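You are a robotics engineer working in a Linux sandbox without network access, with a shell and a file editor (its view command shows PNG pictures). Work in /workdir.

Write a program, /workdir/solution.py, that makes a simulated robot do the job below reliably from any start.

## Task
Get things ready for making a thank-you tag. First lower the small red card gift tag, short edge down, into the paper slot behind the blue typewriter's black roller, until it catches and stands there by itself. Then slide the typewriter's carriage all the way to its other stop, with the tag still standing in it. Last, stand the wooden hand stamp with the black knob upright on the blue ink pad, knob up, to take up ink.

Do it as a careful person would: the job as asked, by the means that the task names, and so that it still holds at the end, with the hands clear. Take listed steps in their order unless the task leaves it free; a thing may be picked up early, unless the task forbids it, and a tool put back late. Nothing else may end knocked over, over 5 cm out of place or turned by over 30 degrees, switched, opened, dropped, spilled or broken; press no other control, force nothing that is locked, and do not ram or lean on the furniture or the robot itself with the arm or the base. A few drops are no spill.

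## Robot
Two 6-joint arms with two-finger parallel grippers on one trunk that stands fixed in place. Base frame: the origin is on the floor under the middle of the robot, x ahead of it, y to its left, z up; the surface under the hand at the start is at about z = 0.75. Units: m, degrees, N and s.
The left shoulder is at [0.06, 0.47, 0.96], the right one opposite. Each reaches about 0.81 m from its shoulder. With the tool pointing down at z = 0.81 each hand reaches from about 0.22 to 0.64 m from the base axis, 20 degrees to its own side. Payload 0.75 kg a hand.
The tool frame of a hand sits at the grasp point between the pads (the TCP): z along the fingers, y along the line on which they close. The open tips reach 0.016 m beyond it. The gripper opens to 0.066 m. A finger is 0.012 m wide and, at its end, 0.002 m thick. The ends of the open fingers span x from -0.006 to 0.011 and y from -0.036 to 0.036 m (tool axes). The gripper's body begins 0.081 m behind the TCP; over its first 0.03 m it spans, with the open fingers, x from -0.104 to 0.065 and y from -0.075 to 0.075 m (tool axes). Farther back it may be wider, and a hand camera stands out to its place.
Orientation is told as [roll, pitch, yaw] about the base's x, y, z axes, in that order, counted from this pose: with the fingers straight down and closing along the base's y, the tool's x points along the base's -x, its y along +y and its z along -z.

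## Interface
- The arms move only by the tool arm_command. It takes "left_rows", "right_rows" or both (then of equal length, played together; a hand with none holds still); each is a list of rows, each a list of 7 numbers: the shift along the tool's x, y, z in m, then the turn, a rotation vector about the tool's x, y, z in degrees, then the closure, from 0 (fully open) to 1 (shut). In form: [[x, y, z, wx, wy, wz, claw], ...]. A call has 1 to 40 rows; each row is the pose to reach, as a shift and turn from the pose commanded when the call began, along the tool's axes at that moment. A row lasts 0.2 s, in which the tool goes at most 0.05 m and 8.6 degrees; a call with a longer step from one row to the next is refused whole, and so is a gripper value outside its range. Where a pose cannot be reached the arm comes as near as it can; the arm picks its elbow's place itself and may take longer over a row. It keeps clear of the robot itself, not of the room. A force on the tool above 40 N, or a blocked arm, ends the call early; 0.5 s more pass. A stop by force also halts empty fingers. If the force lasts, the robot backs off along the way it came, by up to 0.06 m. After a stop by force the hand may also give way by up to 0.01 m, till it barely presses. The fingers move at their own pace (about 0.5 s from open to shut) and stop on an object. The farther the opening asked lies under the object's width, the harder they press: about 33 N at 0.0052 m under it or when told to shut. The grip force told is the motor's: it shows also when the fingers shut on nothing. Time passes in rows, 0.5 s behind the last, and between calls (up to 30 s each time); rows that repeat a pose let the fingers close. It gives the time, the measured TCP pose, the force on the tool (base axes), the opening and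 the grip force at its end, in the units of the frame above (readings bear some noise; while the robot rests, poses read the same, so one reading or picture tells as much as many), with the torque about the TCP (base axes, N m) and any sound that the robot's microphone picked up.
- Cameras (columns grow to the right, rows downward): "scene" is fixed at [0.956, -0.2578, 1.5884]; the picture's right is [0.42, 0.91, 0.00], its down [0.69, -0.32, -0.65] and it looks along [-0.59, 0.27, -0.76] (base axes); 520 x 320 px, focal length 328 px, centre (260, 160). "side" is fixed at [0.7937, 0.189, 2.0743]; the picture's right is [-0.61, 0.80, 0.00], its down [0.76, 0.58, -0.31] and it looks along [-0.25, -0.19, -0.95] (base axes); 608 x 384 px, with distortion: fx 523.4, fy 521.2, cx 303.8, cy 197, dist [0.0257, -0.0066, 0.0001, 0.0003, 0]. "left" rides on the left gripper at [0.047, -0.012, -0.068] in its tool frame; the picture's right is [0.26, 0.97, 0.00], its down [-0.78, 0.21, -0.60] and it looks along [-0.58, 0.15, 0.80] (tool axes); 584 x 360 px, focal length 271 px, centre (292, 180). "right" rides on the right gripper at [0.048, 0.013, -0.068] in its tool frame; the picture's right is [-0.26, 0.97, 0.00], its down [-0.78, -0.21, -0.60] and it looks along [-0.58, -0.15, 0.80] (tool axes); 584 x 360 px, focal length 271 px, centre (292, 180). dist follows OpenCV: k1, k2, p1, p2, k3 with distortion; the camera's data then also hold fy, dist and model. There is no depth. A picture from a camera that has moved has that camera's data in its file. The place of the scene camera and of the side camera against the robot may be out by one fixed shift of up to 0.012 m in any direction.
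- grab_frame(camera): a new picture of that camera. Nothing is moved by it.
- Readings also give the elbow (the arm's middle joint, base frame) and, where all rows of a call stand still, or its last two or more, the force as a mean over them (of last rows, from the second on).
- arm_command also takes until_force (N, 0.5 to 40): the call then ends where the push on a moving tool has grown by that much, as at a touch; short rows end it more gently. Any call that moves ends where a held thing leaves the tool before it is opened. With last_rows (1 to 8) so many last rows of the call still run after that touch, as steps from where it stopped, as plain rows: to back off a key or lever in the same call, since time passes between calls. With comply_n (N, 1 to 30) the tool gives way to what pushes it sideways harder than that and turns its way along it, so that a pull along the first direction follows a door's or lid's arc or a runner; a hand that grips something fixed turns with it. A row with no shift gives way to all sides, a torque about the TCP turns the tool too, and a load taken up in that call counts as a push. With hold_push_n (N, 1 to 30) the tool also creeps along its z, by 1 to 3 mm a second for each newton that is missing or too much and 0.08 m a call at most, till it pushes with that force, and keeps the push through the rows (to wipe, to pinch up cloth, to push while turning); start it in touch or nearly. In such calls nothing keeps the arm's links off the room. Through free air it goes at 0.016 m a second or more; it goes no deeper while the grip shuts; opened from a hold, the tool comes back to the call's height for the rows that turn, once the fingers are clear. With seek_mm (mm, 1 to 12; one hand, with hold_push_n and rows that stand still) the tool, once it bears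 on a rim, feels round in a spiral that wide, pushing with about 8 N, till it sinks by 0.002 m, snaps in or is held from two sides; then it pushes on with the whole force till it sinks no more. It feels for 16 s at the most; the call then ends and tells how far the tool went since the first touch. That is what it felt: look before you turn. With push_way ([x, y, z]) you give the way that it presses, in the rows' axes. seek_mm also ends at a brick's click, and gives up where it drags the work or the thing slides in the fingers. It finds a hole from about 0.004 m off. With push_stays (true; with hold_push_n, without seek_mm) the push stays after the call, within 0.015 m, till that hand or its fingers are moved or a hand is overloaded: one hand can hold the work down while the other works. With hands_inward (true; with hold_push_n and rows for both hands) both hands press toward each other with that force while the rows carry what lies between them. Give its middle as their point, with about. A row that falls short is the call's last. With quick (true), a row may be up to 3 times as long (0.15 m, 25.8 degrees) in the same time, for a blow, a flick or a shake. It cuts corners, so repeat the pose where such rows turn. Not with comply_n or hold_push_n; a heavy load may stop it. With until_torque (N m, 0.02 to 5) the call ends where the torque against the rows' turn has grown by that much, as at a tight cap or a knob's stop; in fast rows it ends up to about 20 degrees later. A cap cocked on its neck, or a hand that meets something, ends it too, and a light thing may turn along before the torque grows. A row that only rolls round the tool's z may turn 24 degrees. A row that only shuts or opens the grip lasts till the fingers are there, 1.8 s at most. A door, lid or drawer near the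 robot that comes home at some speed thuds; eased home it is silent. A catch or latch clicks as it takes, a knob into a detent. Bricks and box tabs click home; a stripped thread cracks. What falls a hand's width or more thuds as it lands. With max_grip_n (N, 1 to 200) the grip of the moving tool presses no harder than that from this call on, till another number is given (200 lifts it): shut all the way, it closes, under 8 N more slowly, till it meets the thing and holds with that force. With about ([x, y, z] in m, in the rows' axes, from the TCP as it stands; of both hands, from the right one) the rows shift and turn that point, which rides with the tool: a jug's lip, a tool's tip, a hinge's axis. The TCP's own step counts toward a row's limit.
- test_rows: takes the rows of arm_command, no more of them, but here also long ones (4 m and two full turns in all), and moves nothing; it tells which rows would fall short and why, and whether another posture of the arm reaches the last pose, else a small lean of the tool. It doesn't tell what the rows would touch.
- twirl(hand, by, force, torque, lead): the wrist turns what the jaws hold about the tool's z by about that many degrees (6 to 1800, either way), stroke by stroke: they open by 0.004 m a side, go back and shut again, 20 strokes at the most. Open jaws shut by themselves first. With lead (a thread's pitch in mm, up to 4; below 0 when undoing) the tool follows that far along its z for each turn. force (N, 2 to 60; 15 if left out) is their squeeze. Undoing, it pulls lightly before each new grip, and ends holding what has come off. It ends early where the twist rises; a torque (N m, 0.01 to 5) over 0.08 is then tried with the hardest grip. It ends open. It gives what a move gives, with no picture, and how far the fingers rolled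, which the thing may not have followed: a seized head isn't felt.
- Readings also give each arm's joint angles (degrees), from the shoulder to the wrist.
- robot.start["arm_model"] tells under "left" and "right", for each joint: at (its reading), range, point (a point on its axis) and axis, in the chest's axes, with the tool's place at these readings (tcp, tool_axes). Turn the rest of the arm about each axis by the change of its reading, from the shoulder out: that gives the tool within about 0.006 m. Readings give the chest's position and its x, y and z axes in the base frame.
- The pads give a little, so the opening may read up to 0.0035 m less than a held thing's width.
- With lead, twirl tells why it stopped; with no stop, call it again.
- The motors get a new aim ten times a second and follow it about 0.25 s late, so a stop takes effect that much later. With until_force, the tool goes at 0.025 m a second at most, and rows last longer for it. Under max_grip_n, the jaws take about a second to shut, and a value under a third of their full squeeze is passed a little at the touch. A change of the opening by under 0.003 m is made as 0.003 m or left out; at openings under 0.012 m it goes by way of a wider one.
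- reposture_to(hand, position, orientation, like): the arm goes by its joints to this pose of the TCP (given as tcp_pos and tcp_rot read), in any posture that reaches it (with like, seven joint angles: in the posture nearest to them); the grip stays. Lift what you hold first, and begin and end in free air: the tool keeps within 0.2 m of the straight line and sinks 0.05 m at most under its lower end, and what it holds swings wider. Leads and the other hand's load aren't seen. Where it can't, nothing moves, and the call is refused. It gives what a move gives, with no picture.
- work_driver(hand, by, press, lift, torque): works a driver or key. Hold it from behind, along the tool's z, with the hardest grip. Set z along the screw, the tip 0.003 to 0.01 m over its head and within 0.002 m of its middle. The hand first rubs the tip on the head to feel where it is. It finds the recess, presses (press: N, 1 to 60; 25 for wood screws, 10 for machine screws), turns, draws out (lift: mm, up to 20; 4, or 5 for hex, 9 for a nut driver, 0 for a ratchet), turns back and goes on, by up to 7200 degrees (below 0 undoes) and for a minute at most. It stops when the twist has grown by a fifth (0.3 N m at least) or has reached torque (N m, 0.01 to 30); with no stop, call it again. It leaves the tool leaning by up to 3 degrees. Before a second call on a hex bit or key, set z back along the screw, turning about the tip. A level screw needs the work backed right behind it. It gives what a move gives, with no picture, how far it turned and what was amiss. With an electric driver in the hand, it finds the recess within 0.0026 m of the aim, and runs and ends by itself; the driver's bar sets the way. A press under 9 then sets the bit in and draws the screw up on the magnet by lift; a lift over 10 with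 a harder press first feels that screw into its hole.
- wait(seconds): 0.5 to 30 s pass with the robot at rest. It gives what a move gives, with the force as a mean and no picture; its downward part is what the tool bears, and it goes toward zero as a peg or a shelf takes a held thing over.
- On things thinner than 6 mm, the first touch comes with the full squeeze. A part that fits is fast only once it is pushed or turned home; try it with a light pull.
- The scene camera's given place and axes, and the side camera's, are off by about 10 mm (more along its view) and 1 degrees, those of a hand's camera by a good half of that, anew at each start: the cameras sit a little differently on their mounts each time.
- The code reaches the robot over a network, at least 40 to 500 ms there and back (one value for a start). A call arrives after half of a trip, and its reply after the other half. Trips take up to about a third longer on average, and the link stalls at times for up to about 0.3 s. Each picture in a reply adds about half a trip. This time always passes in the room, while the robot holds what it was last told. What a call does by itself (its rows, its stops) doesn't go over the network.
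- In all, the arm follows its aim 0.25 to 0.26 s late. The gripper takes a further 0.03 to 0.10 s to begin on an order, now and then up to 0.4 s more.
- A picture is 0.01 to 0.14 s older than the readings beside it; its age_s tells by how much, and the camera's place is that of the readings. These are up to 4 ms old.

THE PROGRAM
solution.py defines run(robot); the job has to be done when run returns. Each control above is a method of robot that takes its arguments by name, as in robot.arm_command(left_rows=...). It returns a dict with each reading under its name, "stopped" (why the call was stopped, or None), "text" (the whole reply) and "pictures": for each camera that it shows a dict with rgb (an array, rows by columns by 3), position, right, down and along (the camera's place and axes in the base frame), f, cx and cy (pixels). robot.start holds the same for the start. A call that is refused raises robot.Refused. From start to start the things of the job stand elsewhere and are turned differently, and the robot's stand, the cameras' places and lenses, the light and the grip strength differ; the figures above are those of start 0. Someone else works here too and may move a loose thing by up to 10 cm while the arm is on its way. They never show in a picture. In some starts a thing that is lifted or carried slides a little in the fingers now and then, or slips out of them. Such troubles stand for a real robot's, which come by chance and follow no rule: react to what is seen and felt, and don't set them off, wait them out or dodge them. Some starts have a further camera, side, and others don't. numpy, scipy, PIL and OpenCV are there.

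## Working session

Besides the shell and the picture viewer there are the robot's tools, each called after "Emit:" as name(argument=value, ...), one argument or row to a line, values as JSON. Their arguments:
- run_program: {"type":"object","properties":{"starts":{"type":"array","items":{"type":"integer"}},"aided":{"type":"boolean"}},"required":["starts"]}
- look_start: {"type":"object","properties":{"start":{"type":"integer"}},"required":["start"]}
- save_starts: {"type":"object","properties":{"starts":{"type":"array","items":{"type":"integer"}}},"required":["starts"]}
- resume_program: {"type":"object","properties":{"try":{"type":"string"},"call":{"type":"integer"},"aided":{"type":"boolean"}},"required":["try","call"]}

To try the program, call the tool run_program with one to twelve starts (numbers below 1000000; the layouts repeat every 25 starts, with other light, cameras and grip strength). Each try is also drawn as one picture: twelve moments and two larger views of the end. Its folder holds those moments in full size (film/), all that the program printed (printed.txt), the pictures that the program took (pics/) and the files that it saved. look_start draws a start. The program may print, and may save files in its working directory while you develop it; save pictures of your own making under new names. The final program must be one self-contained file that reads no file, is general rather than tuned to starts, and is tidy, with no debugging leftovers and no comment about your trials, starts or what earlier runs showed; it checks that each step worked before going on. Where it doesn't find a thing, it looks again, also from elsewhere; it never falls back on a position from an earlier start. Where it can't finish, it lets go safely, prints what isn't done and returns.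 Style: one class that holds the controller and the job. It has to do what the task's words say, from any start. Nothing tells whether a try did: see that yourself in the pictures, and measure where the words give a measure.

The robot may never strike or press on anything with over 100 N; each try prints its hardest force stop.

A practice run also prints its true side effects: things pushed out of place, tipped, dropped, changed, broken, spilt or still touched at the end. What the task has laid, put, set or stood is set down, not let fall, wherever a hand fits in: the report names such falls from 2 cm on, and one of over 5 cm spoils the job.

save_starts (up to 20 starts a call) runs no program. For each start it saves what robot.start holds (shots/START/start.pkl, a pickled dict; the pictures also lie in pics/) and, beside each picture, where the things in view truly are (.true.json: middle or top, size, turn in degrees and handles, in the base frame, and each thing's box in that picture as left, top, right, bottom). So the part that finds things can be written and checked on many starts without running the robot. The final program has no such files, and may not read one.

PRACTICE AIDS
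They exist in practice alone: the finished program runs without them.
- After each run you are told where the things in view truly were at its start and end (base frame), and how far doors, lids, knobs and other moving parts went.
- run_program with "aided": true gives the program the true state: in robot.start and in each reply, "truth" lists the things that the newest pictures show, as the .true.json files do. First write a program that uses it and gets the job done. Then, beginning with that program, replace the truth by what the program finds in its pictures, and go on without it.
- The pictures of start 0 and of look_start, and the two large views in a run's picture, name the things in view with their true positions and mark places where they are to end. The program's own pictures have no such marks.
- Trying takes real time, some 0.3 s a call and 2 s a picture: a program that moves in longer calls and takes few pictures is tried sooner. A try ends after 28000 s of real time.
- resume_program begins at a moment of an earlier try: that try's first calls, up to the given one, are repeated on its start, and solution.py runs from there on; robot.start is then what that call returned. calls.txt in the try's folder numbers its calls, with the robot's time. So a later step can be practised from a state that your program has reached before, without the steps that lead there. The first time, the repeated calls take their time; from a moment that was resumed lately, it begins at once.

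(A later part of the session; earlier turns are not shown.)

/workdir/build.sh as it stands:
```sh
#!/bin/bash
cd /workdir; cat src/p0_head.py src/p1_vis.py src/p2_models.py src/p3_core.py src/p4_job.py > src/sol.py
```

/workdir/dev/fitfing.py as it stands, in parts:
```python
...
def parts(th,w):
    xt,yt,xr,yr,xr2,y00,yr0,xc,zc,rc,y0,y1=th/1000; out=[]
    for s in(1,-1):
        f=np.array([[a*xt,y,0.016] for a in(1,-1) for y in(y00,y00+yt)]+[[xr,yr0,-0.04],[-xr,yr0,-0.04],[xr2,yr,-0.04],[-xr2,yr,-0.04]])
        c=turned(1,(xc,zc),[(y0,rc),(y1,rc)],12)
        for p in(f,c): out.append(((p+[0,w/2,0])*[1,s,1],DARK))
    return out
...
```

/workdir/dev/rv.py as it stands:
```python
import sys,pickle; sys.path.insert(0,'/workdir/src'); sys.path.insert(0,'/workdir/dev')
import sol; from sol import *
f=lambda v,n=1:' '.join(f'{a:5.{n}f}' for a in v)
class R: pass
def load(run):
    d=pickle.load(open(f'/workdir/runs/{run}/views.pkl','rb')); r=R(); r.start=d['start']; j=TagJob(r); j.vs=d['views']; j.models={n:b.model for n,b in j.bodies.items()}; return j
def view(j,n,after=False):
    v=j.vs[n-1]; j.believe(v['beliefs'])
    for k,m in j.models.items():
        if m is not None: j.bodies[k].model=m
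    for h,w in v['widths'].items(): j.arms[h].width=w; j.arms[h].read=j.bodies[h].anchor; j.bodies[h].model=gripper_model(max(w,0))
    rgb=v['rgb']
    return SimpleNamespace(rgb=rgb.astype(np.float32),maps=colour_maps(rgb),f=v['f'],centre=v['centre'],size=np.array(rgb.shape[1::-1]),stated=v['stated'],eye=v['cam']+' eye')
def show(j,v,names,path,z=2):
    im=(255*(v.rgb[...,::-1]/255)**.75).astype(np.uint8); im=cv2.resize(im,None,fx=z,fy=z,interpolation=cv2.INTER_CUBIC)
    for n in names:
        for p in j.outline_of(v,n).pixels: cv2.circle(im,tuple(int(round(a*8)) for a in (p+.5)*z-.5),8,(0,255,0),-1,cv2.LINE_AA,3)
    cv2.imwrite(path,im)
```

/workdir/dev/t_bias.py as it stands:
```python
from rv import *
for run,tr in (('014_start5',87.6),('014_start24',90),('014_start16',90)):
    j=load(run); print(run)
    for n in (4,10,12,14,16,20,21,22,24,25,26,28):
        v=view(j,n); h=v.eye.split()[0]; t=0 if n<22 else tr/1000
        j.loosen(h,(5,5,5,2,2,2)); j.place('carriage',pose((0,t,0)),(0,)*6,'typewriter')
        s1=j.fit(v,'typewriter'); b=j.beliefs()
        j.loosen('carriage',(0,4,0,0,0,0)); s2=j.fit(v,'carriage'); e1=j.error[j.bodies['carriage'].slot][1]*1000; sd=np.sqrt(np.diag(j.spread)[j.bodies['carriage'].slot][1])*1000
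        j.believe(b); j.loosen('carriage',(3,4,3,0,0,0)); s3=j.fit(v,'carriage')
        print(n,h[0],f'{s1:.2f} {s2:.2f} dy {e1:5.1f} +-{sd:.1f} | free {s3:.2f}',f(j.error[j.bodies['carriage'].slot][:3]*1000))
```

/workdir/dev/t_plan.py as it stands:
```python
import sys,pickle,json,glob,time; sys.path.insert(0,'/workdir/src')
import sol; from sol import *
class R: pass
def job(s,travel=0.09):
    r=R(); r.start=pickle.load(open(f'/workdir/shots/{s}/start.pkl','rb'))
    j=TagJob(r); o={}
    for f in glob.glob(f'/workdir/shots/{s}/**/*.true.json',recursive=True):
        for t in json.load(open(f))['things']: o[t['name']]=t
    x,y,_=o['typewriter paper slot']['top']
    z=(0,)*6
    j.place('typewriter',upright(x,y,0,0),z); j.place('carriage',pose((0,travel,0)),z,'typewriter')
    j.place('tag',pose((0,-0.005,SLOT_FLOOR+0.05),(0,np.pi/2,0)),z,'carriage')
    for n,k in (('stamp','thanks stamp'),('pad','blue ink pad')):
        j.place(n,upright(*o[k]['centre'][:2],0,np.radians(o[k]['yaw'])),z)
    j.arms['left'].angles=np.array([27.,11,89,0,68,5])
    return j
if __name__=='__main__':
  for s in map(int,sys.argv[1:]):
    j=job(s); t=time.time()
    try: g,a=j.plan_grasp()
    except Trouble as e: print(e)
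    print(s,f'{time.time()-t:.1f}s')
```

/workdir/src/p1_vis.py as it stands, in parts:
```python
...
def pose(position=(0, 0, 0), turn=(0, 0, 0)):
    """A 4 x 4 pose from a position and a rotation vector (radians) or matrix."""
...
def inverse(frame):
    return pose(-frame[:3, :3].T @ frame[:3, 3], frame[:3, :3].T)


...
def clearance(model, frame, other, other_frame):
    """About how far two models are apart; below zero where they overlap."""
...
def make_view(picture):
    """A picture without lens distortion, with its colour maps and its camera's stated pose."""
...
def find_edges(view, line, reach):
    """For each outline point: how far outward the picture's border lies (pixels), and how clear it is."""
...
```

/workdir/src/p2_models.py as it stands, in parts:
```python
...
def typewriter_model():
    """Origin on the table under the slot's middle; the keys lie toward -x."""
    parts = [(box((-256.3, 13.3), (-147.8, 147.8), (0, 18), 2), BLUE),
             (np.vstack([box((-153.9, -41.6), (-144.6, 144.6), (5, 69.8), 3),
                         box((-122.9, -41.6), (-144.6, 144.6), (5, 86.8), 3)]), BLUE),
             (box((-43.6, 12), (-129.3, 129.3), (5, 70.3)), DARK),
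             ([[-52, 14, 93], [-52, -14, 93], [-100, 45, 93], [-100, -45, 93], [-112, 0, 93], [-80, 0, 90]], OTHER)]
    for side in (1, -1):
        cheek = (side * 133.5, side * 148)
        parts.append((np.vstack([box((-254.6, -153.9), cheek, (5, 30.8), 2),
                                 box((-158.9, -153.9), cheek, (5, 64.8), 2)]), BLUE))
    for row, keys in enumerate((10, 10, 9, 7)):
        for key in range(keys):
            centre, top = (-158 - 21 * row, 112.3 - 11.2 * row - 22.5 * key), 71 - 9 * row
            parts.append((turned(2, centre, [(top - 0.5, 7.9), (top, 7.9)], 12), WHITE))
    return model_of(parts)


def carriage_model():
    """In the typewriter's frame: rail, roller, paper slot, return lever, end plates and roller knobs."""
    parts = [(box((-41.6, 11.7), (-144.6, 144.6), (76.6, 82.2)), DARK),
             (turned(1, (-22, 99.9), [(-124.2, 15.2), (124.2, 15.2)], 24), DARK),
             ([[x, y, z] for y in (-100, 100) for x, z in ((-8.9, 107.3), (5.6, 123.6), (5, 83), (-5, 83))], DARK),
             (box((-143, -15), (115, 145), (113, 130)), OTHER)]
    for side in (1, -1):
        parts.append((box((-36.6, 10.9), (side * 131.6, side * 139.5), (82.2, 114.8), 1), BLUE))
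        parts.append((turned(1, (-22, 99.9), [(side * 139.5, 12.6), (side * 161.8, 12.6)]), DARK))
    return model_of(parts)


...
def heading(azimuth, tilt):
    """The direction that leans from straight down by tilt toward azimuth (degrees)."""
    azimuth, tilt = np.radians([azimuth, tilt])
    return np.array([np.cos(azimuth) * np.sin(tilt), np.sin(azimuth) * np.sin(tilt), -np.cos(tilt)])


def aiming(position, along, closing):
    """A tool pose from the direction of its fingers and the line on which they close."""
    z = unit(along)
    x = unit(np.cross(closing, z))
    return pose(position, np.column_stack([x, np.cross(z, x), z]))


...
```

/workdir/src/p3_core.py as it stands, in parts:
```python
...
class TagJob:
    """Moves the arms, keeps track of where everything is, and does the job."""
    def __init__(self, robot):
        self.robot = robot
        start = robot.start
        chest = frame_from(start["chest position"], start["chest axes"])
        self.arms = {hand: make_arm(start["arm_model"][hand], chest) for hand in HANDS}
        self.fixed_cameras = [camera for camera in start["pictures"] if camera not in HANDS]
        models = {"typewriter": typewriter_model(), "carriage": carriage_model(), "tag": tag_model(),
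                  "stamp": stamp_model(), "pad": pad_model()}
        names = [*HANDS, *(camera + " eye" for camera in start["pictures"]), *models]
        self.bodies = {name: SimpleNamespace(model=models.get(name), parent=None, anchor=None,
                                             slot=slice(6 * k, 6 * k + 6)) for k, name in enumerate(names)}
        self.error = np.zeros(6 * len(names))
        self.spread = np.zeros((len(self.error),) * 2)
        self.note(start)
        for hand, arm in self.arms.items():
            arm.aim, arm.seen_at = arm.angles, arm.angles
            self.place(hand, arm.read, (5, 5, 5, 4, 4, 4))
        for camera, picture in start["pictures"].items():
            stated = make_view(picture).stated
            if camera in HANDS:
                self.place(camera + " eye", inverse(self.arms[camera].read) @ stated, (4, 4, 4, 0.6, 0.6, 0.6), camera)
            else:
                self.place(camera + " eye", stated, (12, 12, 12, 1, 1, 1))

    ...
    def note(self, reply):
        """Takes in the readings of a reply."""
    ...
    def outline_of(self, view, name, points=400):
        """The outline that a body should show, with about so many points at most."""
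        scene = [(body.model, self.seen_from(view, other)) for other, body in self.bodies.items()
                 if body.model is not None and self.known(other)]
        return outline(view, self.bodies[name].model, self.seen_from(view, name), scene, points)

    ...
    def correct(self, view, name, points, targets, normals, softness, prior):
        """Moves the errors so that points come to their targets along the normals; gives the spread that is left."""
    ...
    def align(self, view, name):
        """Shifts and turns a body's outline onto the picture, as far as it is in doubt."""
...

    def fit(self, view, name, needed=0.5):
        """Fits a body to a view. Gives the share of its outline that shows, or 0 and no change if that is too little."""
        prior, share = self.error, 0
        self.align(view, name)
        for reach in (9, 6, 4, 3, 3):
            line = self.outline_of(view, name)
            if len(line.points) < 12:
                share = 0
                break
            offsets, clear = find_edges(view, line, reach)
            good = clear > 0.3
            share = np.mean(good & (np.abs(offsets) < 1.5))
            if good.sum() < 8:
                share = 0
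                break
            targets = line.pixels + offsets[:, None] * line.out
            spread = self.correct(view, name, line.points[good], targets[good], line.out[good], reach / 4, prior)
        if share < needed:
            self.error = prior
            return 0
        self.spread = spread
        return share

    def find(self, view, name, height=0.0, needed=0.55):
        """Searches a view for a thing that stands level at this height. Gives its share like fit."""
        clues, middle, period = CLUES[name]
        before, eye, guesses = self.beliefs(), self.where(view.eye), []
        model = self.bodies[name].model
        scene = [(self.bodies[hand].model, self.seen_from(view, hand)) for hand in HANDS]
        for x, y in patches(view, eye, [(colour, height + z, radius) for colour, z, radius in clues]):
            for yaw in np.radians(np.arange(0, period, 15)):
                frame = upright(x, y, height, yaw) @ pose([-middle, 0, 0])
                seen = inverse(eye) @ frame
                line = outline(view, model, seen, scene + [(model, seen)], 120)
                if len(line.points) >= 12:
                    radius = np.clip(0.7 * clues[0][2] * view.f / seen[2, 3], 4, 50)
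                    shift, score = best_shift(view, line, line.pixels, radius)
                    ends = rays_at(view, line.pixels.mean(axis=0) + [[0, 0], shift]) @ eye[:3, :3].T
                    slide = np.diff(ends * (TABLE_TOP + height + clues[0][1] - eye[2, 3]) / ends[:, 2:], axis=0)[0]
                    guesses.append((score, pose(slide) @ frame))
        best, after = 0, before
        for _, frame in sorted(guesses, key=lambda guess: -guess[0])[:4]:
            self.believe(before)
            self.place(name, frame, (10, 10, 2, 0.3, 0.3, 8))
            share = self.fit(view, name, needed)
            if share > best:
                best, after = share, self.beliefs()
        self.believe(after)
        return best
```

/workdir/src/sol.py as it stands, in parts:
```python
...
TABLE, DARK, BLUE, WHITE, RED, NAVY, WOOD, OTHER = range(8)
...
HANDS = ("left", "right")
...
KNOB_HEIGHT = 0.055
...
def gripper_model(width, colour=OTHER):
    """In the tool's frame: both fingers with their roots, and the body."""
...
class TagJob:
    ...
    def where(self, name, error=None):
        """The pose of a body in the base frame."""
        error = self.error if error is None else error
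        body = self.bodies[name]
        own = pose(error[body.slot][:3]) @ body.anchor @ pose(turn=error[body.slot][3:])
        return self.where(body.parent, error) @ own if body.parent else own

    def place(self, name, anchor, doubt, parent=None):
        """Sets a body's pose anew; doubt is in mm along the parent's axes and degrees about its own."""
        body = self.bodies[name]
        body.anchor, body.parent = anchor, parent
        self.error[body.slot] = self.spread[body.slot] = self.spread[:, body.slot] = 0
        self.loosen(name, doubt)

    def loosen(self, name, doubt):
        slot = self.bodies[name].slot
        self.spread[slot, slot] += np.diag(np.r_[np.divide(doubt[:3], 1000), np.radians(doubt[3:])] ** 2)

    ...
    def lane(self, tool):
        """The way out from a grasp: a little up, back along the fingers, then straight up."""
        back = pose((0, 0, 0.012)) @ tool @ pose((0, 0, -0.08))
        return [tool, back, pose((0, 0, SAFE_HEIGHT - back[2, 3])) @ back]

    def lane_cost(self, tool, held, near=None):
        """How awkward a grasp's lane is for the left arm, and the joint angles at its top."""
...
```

View /workdir/view/m.jpg

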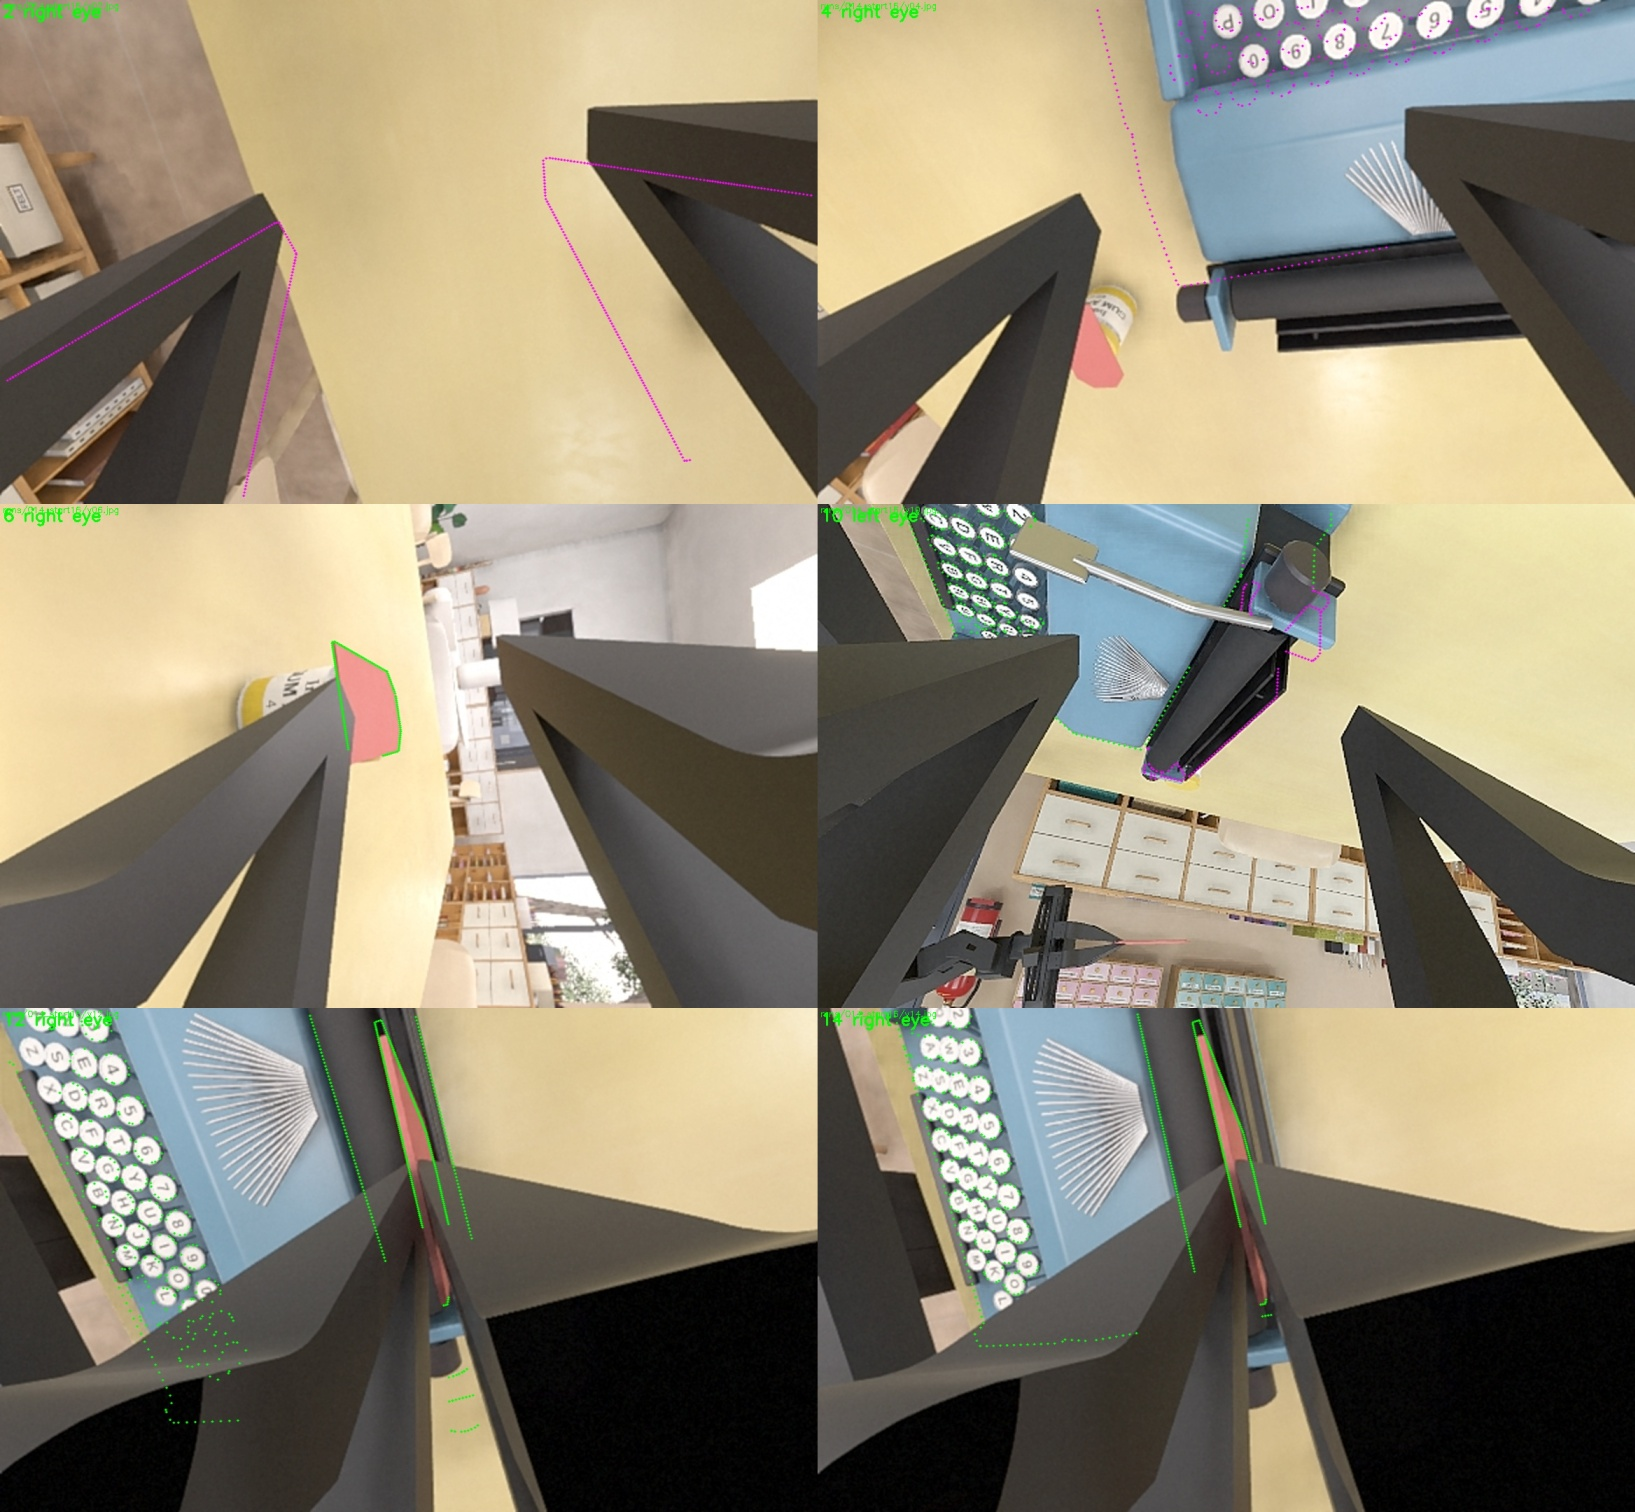

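```bash
cd /workdir && python3 - <<'E'
p='src/p3_core.py'; s=open(p).read()
a=s.index('    def fit(self'); b=s.index('    def find(self')
s=s[:a]+'''    def settle(self, view, name, prior):
        """Draws a body's outline onto the nearest borders. Gives the share of it that shows, and the new spread."""
        share, spread = 0, self.spread
        for reach in (9, 6, 4, 3, 3):
            line = self.outline_of(view, name)
            offsets, clear = find_edges(view, line, reach)
            good = clear > 0.3
            if good.sum() < 10:
                return 0, spread
            share = np.mean(good & (np.abs(offsets) < 1.5))
            targets = line.pixels + offsets[:, None] * line.out
            spread = self.correct(view, name, line.points[good], targets[good], line.out[good], reach / 4, prior)
        return share, spread

    def fit(self, view, name, needed=0.65, tries=8):
        """Fits a body to a view. Gives the share of its outline that shows, or 0 and no change if that is too little."""
        prior = self.error
        best = (0, prior, self.spread)
        for attempt in range(tries):
            self.error = self.dice.multivariate_normal(prior, 2 * self.spread, check_valid="ignore") if attempt else prior
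            self.align(view, name)
            share, spread = self.settle(view, name, prior)
            if share > max(best[0], needed):
                best = (share, self.error, spread)
            if best[0] > 0.88 - 0.02 * attempt:
                break
        share, self.error, self.spread = best
        return share

'''+s[b:]
s=s.replace("share = self.fit(view, name, needed)\n            if share > best","share = self.fit(view, name, needed, 2)\n            if share > best")
s=s.replace("        self.note(start)\n","        self.dice = np.random.default_rng(0)\n        self.note(start)\n")
s=s.replace("(4, 4, 4, 0.6, 0.6, 0.6), camera)","(5, 4, 6, 0.6, 0.6, 0.6), camera)")
open(p,'w').write(s)
E
./build.sh; cat > dev/t_fing.py <<'E'
from rv import *
import time
E=[]
for s in map(int,sys.argv[1:]):
    r=R(); r.start=pickle.load(open(f'/workdir/shots/{s}/start.pkl','rb')); j=TagJob(r); out=f'{s:3d}'
    for h in HANDS:
        j.bodies[h].model=gripper_model(0.066,DARK); v=make_view(r.start['pictures'][h]); v.eye=h+' eye'
        t=time.time(); sh=j.fit(v,h,0.5); e=j.error[j.bodies[v.eye].slot]; j.bodies[h].model=None
        out+=f' | {sh:.2f} {f(e*[1e3,1e3,1e3,57,57,57])} {time.time()-t:.1f}s'
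        if sh>.7: E.append(e[:3]*1000)
    print(out)
print(np.mean(E,0),np.std(E,0))
E
cd dev; python3 t_fing.py $(seq 0 39)
```

```text
  0 | 0.82   3.2   0.7  -2.1  -0.7  -0.5  -0.6 0.8s | 0.88   0.5  -5.7  -0.0   0.0  -0.5   0.6 0.2s
  1 | 0.79  -1.2   4.8   7.2  -0.0   0.2  -0.6 0.9s | 0.92  -3.4   3.3   1.2  -0.7   0.6  -0.2 0.2s
  2 | 0.93  -8.8  -0.4   7.7  -0.7  -0.8  -0.3 0.3s | 0.83  -2.0  -0.5  -3.2  -0.1  -0.2  -0.1 0.4s
  3 | 0.81  -7.0  -5.6   0.0  -0.6  -0.7  -0.2 0.7s | 0.95  -4.9   2.3   0.3  -0.7  -0.1  -0.4 0.1s
  4 | 0.81  -2.7  -0.8  -3.3  -0.7  -0.7  -0.5 0.8s | 0.93  -7.9   4.4   8.4  -0.9   0.9   0.3 0.3s
  5 | 0.99  -0.3  -5.1   0.4  -0.4  -0.5  -0.2 0.1s | 0.93  -6.3   3.2   1.1  -0.4   0.2   0.6 0.1s
  6 | 0.99   1.7   2.2  -0.6  -0.5   0.0   0.0 0.1s | 0.90  -6.5  -8.4   1.3  -0.9  -0.4   0.1 0.1s
  7 | 0.89  -2.9   4.9   5.8  -0.3   0.1  -0.3 0.3s | 0.89  -8.6  -3.8   4.7  -0.6  -0.3   0.4 0.4s
  8 | 0.80  -5.1  -3.3   3.9  -0.9  -0.2  -0.4 0.9s | 0.92  -2.8  -0.8  -5.3  -0.8   0.1   0.4 0.2s
  9 | 0.87   0.1  -2.1  -5.2   0.0  -0.3   0.1 0.3s | 0.93  -2.3   0.0   0.7  -0.5  -0.0  -0.3 0.1s
 10 | 0.80   1.0  -4.0  -1.3  -0.3  -0.6  -0.1 0.9s | 0.95  -7.2   1.3   7.3  -0.1   0.5   0.5 0.8s
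 11 | 0.81  -5.7   3.4   4.4  -0.9  -0.4  -0.0 0.8s | 0.90  -1.0  -1.7  -2.7  -0.2   0.2   0.3 0.2s
 12 | 0.87   0.9  -1.0  -8.5  -0.2  -0.3  -0.1 0.3s | 0.84   1.9   1.8  -5.3   0.1   0.4   0.7 0.4s
 13 | 0.82  -8.2  -2.5  -4.7  -0.6  -0.6  -0.2 0.7s | 0.91   0.7   2.5  -4.3   0.1   0.2   0.2 0.1s
 14 | 0.85   0.7  -0.6  -1.8  -0.2   0.2  -0.6 0.5s | 0.93  -5.1   1.6  -0.4  -0.8   1.1  -0.4 0.1s
 15 | 0.82   5.7   2.5  -4.7   0.3   0.2  -0.8 0.6s | 0.90   2.3   2.4  -5.2  -0.1   0.5   0.7 0.1s
 16 | 0.82  -4.4   3.5   2.3  -0.6  -0.3  -0.3 0.6s | 0.97 -12.1  -6.1  10.7  -0.8   0.2   0.3 0.6s
 17 | 0.82   1.8   2.6  -3.8  -0.3  -0.7  -0.4 0.7s | 0.92  -9.1  -2.8  -7.9  -0.4   0.3   0.2 0.1s
 18 | 0.85   4.9  -2.2  -7.8   0.1  -0.2  -0.3 0.4s | 0.93  -2.6   1.6  -1.1  -0.0   0.1  -0.0 0.1s
 19 | 0.94 -10.7   4.7   1.6  -1.2  -0.6  -0.4 0.1s | 0.78  -1.5   1.7   2.5  -0.6   0.6   0.6 0.5s
 20 | 0.80   1.0   2.8   1.1   0.2  -0.7  -1.0 0.7s | 0.95   5.0   0.4  -9.7  -0.0   0.8  -0.0 0.1s
 21 | 0.00   0.0   0.0   0.0   0.0   0.0   0.0 0.8s | 0.92  -1.2   0.9  -8.5  -0.4   0.5   0.4 0.1s
 22 | 0.62   2.4  -6.4  -5.0   0.3   0.2  -0.8 0.9s | 0.73   3.8  -0.4 -12.9   0.0   0.2   0.5 0.9s
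 23 | 0.97  -7.8   2.4   5.0  -1.0   0.0  -0.2 0.3s | 0.99  -1.5  -0.3  -0.7  -0.2   0.7  -0.2 0.2s
 24 | 0.91  -3.5   0.7   5.1  -0.7  -0.1  -0.2 0.2s | 0.92  -8.3  -1.8  -3.9  -0.8   0.8   0.6 0.1s
 25 | 0.93  -2.8   2.6   1.6  -0.2  -0.2  -0.6 0.1s | 0.91   1.2  -0.3  -2.5   0.1  -0.2  -0.0 0.1s
 26 | 0.81   1.4   3.1   1.6  -0.5  -0.3   0.3 0.6s | 0.87   1.7   3.2   0.2  -0.1   0.2  -0.3 0.3s
 27 | 0.86   3.0   4.6  -0.1  -0.0   0.4  -1.1 0.4s | 0.90  -8.7  -6.0   6.8  -0.2   0.3   0.0 0.2s
 28 | 0.84  -9.7   1.6   6.6  -1.1   0.1  -0.3 0.5s | 0.95  -1.5  -2.4  -6.4  -0.6   0.1   0.1 0.1s
 29 | 0.84  -4.0  -1.9  -1.3  -0.3   0.2  -0.1 0.4s | 0.95  -2.8   2.7  -1.7  -0.2   0.3   0.9 0.1s
 30 | 0.85  -5.7   2.2   7.4  -0.6   0.1  -0.0 0.4s | 0.91  -0.8   3.2   2.3  -0.3  -0.0   0.3 0.1s
 31 | 0.96 -10.2   2.6  -2.4  -0.3  -0.4  -0.3 0.1s | 0.90  -1.8  -0.9  -3.5  -0.5  -0.2   0.7 0.1s
 32 | 0.92  -5.1   3.5  -3.7  -0.7   0.2  -0.3 0.1s | 0.53  -1.4   3.0  -2.4  -0.4  -0.6   1.0 1.0s
 33 | 0.79   2.7  -1.4   1.8  -0.6  -0.4  -0.3 0.7s | 0.85  -0.8   1.3  -9.2  -0.5   0.1   0.4 0.4s
 34 | 0.98  -0.3   4.6   4.1   0.3   0.2   0.2 0.1s | 0.92  -2.9   3.5  -5.0  -0.6   0.3   0.2 0.3s
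 35 | 0.92  -4.2   5.3  -6.1  -0.5  -0.3  -0.6 0.1s | 0.91  -3.2   0.9  -6.2  -0.8   0.6  -0.7 0.1s
 36 | 0.91  -2.0   4.4   2.9   0.1  -0.0  -0.6 0.2s | 0.89  -3.7   6.5  -2.6  -0.4   1.0   0.5 0.4s
 37 | 0.82  -1.8  -0.0   5.6  -0.2  -0.4  -0.4 0.8s | 0.94  -8.9   1.7   2.1  -0.6   0.5   0.6 0.2s
 38 | 0.88  -1.7  -0.3  -4.3  -0.6  -0.4  -0.1 0.4s | 0.92   5.6   6.7  -4.9  -0.2  -0.2   0.3 0.2s
 39 | 0.58  -0.1   1.2  -6.4  -1.1   0.9  -0.5 1.1s | 0.93   1.8   0.7  -2.6   0.0   0.7  -0.2 0.2s
[-2.54063785  0.71596524 -0.67451475] [4.19836262 3.1311966  4.85356819]
```

```bash
cd /workdir/dev && cat > t3.py <<'E'
from rv import *
tiles=[]
for run,n,tr,box in (('014_start5',21,0,(200,30,400,180)),('014_start24',24,90,(180,20,400,185)),('014_start24',26,90,(210,20,410,170)),('014_start16',10,0,(130,0,390,195))):
    j=load(run); v=view(j,n); h=v.eye.split()[0]
    j.loosen(h,(5,5,5,2,2,2)); j.place('carriage',pose((0,tr/1000,0)),(0,)*6,'typewriter')
    if run=='014_start16': j.loosen('typewriter',(10,10,2,0,0,3))
    print(j.fit(v,'typewriter',tries=12),j.fit(v,'carriage',0.3))
    show(j,v,['carriage','typewriter'],'../view/t.png',4); im=cv2.imread('../view/t.png'); l,t,r,b=box
    tiles.append(cv2.resize(im[4*t:4*b,4*l:4*r],(800,600)))
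cv2.imwrite('../view/m.jpg',np.vstack([np.hstack(tiles[:2]),np.hstack(tiles[2:])]))
E
python3 t3.py
```

```text
0.9090909090909091 0.6631578947368421
0.9701492537313433 0.6566037735849056
0.9083969465648855 0.7854785478547854
0.8687943262411347 0.9466666666666667
```

View /workdir/view/m.jpg

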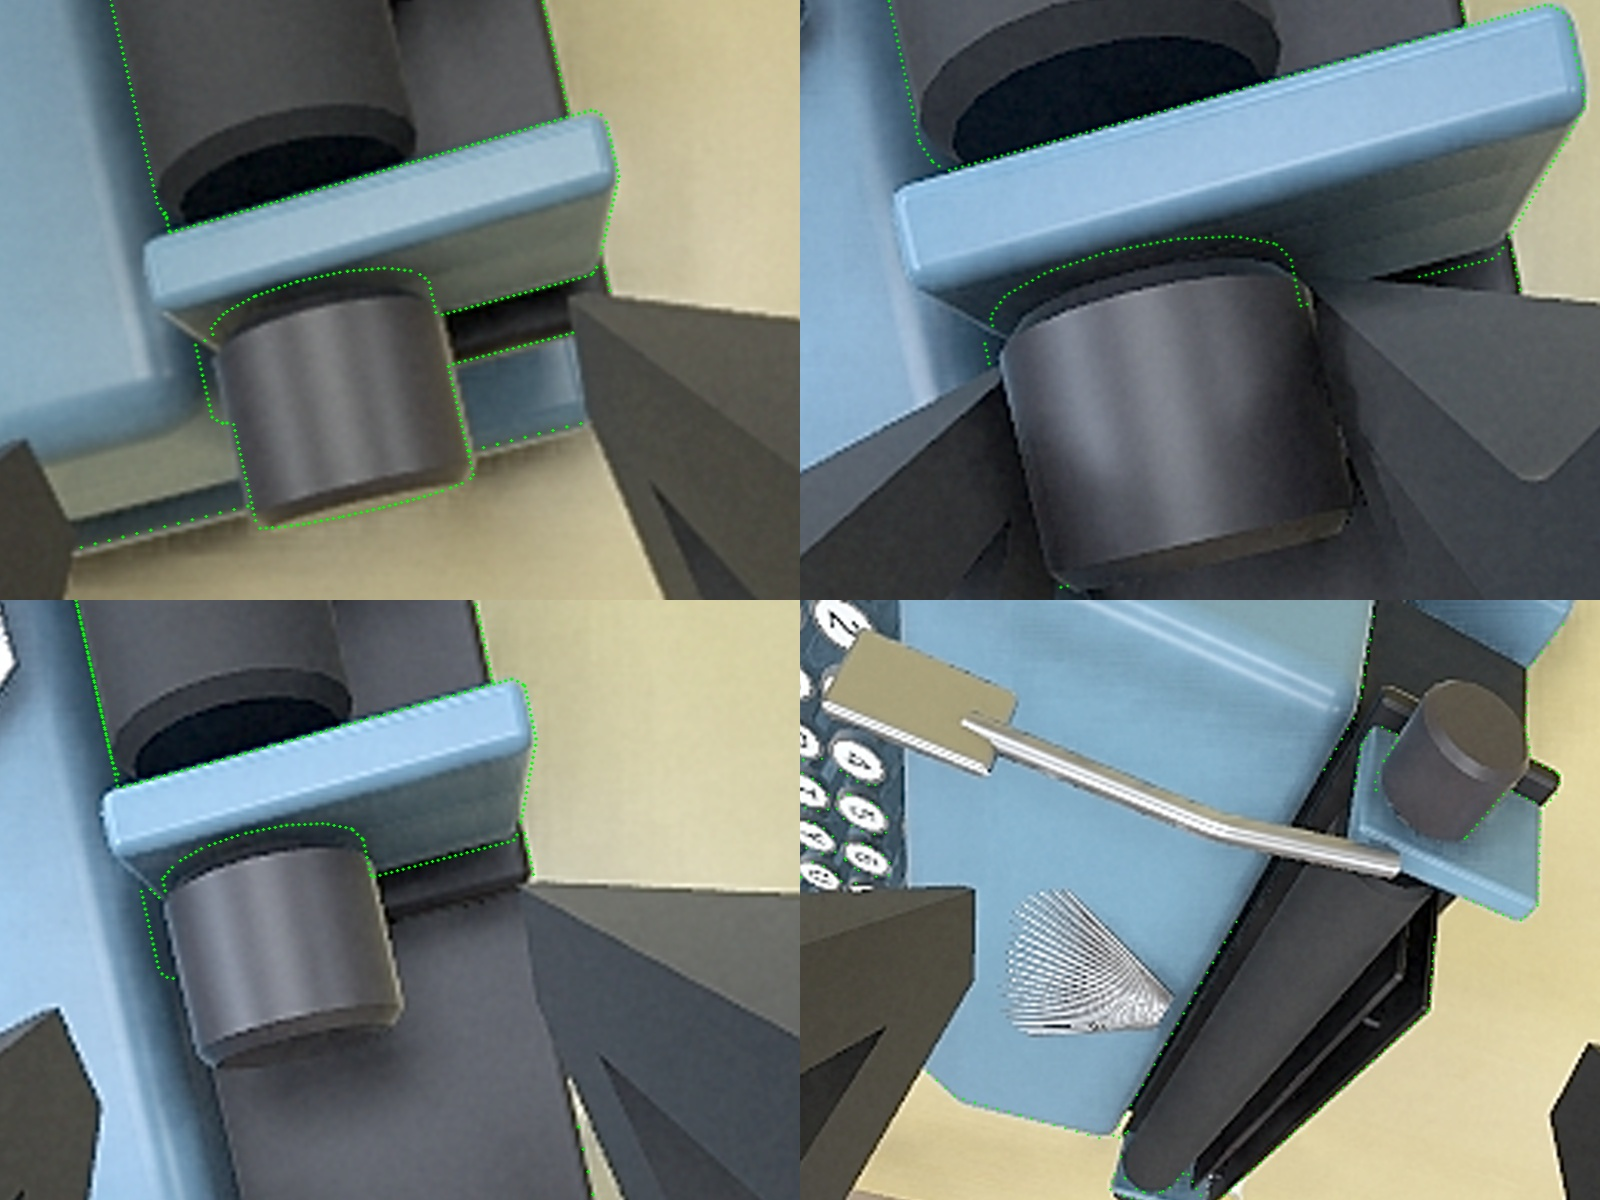

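```bash
cd /workdir && python3 - <<'E'
p='src/p2_models.py'; s=open(p).read()
s=s.replace("box((-41.6, 11.7), (-144.6, 144.6), (76.6, 82.2))","box((-37.5, 11.7), (-144.6, 144.6), (76.6, 82.2))")
s=s.replace("[(side * 139.5, 12.6), (side * 161.8, 12.6)]), DARK))","[(side * y, radius) for y, radius in knob]), DARK))")
s=s.replace("""    for side in (1, -1):
        parts.append((box((-36.6""","""    knob = ((141, 10.8), (143, 12.8), (160, 12.8), (162, 10.8))
    for side in (1, -1):
        parts.append((box((-36.6""")
s=s.replace("[(-124.2, 15.2), (124.2, 15.2)]","[(-124.8, 13), (-122.3, 15.2), (122.3, 15.2), (124.8, 13)]")
open(p,'w').write(s)
E
./build.sh; cd dev; sed -i "s/,('014_start16',90))/)/; s/j.fit(v,'carriage')/j.fit(v,'carriage',0.4)/g" t_bias.py; python3 t_bias.py
```

```text
014_start5
4 r 0.98 0.95 dy  -0.5 +-0.4 | free 0.98  -0.0  -0.4   1.7
10 l 0.86 0.96 dy  -0.2 +-0.7 | free 0.96  -0.1   0.2   0.7
12 r 0.91 0.00 dy   0.0 +-4.0 | free 0.00   0.0   0.0   0.0
14 r 0.93 1.00 dy  -0.0 +-4.0 | free 1.00  -0.5  -0.0   0.1
16 r 0.95 1.00 dy   0.0 +-4.0 | free 1.00  -0.2  -0.0   0.1
20 r 0.92 0.97 dy  -0.0 +-0.5 | free 0.97  -0.2   0.3   1.1
21 r 0.91 0.73 dy   0.7 +-0.4 | free 0.73  -0.5   0.8  -0.8
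22 r 0.99 0.65 dy   2.4 +-0.3 | free 0.69   1.0   1.1  -1.0
24 r 0.96 0.70 dy   3.2 +-0.3 | free 0.69   0.9   2.2  -1.2
25 l 0.84 0.96 dy  -0.9 +-0.7 | free 0.95  -0.4  -0.7   0.8
26 r 0.90 0.92 dy   1.5 +-0.3 | free 0.93  -0.2   1.4  -1.0
28 l 0.99 0.92 dy   0.6 +-0.5 | free 0.92   0.6   0.1   0.5
014_start24
4 r 0.98 0.99 dy  -0.2 +-0.4 | free 0.99  -0.1  -0.2   1.0
10 l 0.82 0.96 dy   0.4 +-0.5 | free 0.97   0.7  -0.2  -0.5
12 r 0.91 0.98 dy  -0.0 +-4.0 | free 0.98  -0.0  -0.0   0.0
14 r 0.94 1.00 dy  -0.0 +-4.0 | free 1.00  -0.1  -0.0   0.0
16 r 0.97 1.00 dy   0.0 +-4.0 | free 1.00  -0.3   0.0   0.1
20 r 0.94 0.99 dy  -0.3 +-0.5 | free 0.99  -0.1  -0.0   0.8
21 r 0.92 0.79 dy   0.8 +-0.4 | free 0.78  -1.2   1.4  -2.3
22 r 0.94 0.73 dy   3.1 +-0.4 | free 0.74   0.9   2.0  -1.8
24 r 0.97 0.72 dy   3.2 +-0.4 | free 0.74   0.8   2.3  -1.3
25 l 0.73 0.99 dy  -2.6 +-0.6 | free 0.96   0.6  -2.2   0.6
26 r 0.91 0.91 dy   1.3 +-0.3 | free 0.91  -0.4   1.4  -0.8
28 l 1.00 1.00 dy   2.1 +-0.6 | free 1.00  -0.1   1.6   1.3
```

```bash
cd /workdir/dev && cat >> rv.py <<'E'
def show2(j,v,names,z=2):
    im=(255*(v.rgb[...,::-1]/255)**.75).astype(np.uint8); im=cv2.resize(im,None,fx=z,fy=z,interpolation=cv2.INTER_CUBIC)
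    for n in names:
        line=j.outline_of(v,n,900); o,c=find_edges(v,line,3)
        for p,a,b in zip(line.pixels,o,c): cv2.circle(im,tuple(int(round(a*8)) for a in (p+.5)*z-.5),11,(255,0,255) if b<.3 else (0,0,255) if abs(a)>1.5 else (0,255,0),-1,cv2.LINE_AA,3)
    return im
E
cat > t3.py <<'E'
from rv import *
tiles=[]
for run,n,tr in (('014_start24',25,90),('014_start24',10,0),('014_start5',26,87.6),('014_start5',12,0)):
    j=load(run); v=view(j,n); h=v.eye.split()[0]
    j.loosen(h,(5,5,5,2,2,2)); j.place('carriage',pose((0,tr/1000,0)),(0,)*6,'typewriter')
    print(j.fit(v,'typewriter',tries=12),j.fit(v,'carriage',0.3))
    tiles.append(show2(j,v,['carriage','typewriter'],3)[:700,:1000])
cv2.imwrite('../view/m.jpg',np.vstack([np.hstack(tiles[:2]),np.hstack(tiles[2:])]))
E
python3 t3.py
```

```text
0.7355623100303952 0.9716312056737588
0.8156028368794326 0.9659863945578231
0.8975409836065574 0.9333333333333333
0.9067796610169492 0
```

View /workdir/view/m.jpg

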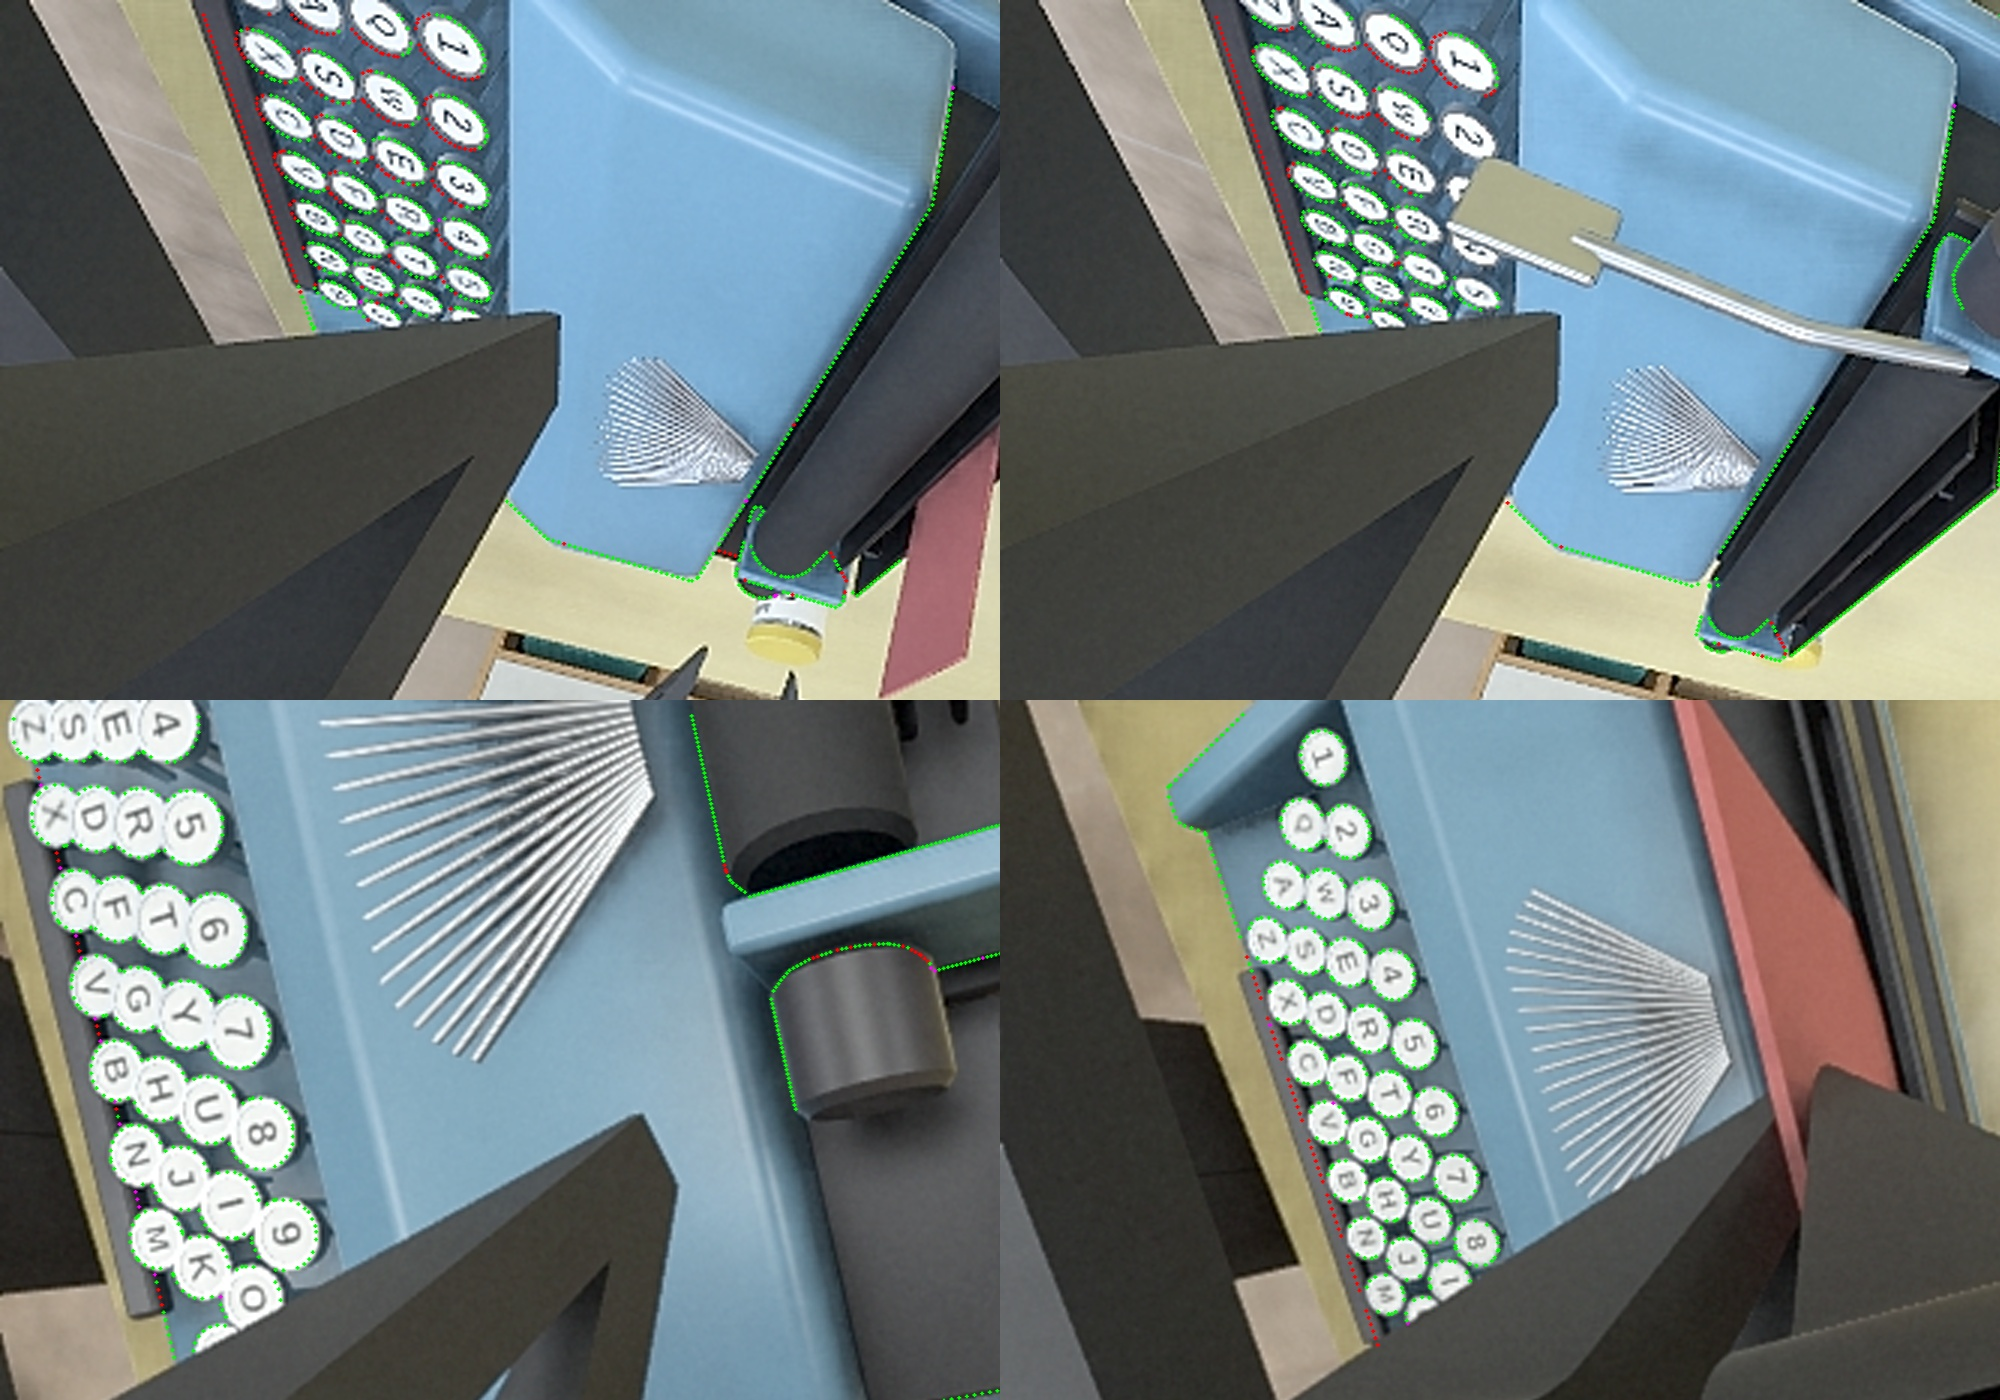

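```bash
cd /workdir && python3 - <<'E'
p='src/p2_models.py'; s=open(p).read()
s=s.replace("""[-80, 0, 90]], OTHER)]""","""[-80, 0, 90]], OTHER),
             (box((-253, -234), (-72, 72), (18, 38)), OTHER)]""")
s=s.replace("[(top - 0.5, 7.9), (top, 7.9)]","[(top - 0.5, 7.6), (top, 7.6)]")
open(p,'w').write(s)
E
./build.sh; cd dev; python3 t3.py; python3 t_bias.py | cut -c1-40 | paste - - - -; cat > t4.py <<'E'
from t_plan import *
j=job(5)
g=aiming((0,0,KNOB_HEIGHT),heading(0,0),heading(90,90))
tool=j.where('stamp')@g
for step in j.lane(tool):
    for n in ('typewriter','carriage','tag'):
        t=time.time();print(n,clearance(gripper_model(0.055),step,j.bodies[n].model,j.where(n)),clearance(j.bodies['stamp'].model,step@inverse(g),j.bodies[n].model,j.where(n)),time.time()-t)
print(j.lane_cost(tool,inverse(g)))
for n in ('typewriter','carriage','tag','stamp'): print(n,len(j.bodies[n].model.marks),len(j.bodies[n].model.planes))
print(len(gripper_model(0.055).marks),len(gripper_model(0.055).planes))
print(j.arms['left'].limits)
E
python3 t4.py
```

```text
0.89453125 0.9185185185185185
0.9704433497536946 0.9591836734693877
0.875 0.9330855018587361
0.9555555555555556 0
014_start5	4 r 0.95 0.98 dy  -0.5 +-0.4 | free 0.98	10 l 0.96 0.97 dy  -0.1 +-0.7 | free 0.9	12 r 0.96 0.00 dy   0.0 +-4.0 | free 0.0
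14 r 0.96 1.00 dy   0.0 +-4.0 | free 1.0	16 r 0.96 1.00 dy  -0.0 +-4.0 | free 1.0	20 r 0.96 0.97 dy  -0.2 +-0.5 | free 0.9	21 r 0.92 0.71 dy   1.2 +-0.4 | free 0.7
22 r 0.98 0.65 dy   2.5 +-0.3 | free 0.6	24 r 0.95 0.67 dy   3.1 +-0.3 | free 0.7	25 l 0.96 0.97 dy  -1.0 +-0.6 | free 0.9	26 r 0.88 0.91 dy   1.6 +-0.3 | free 0.9
28 l 0.98 0.92 dy   0.5 +-0.5 | free 0.9	014_start24	4 r 0.98 0.99 dy  -0.1 +-0.4 | free 1.00	10 l 0.97 0.97 dy   0.5 +-0.5 | free 0.9
12 r 0.99 0.98 dy   0.0 +-4.0 | free 0.9	14 r 1.00 1.00 dy  -0.0 +-4.0 | free 1.0	16 r 0.99 1.00 dy   0.0 +-4.0 | free 1.0	20 r 0.99 0.99 dy  -0.4 +-0.5 | free 0.9
21 r 0.93 0.79 dy   0.8 +-0.5 | free 0.7	22 r 0.97 0.73 dy   3.0 +-0.4 | free 0.7	24 r 0.93 0.68 dy   3.4 +-0.4 | free 0.7	25 l 0.89 0.97 dy  -0.5 +-0.6 | free 0.9
26 r 0.88 0.90 dy   1.3 +-0.3 | free 0.9	28 l 1.00 1.00 dy   2.1 +-0.6 | free 1.0		
typewriter 0.010305989789020975 0.04836964111744197 0.009922266006469727
carriage 0.01277513314629991 0.0965 0.0007796287536621094
tag 0.14066512820280183 0.2127321314643969 0.0002484321594238281
typewriter 0.038000000000000006 0.015499999999999972 0.001566171646118164
carriage 0.05883234153317554 0.06661537516511735 0.0007574558258056641
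tag 0.14066512820280183 0.21087437419943503 0.0002410411834716797
typewriter 0.141 0.10199999999999995 0.001581430435180664
carriage 0.10399999999999998 0.06661537516511735 0.0006999969482421875
tag 0.14800000000000002 0.21087437419943503 0.00025153160095214844
(inf, None)
typewriter 1071 635
carriage 759 244
tag 22 8
stamp 92 96
384 84
[[-175. -104.    2. -175. -105. -175.]
 [ 175.   70.  178.  175.  126.  175.]]
```

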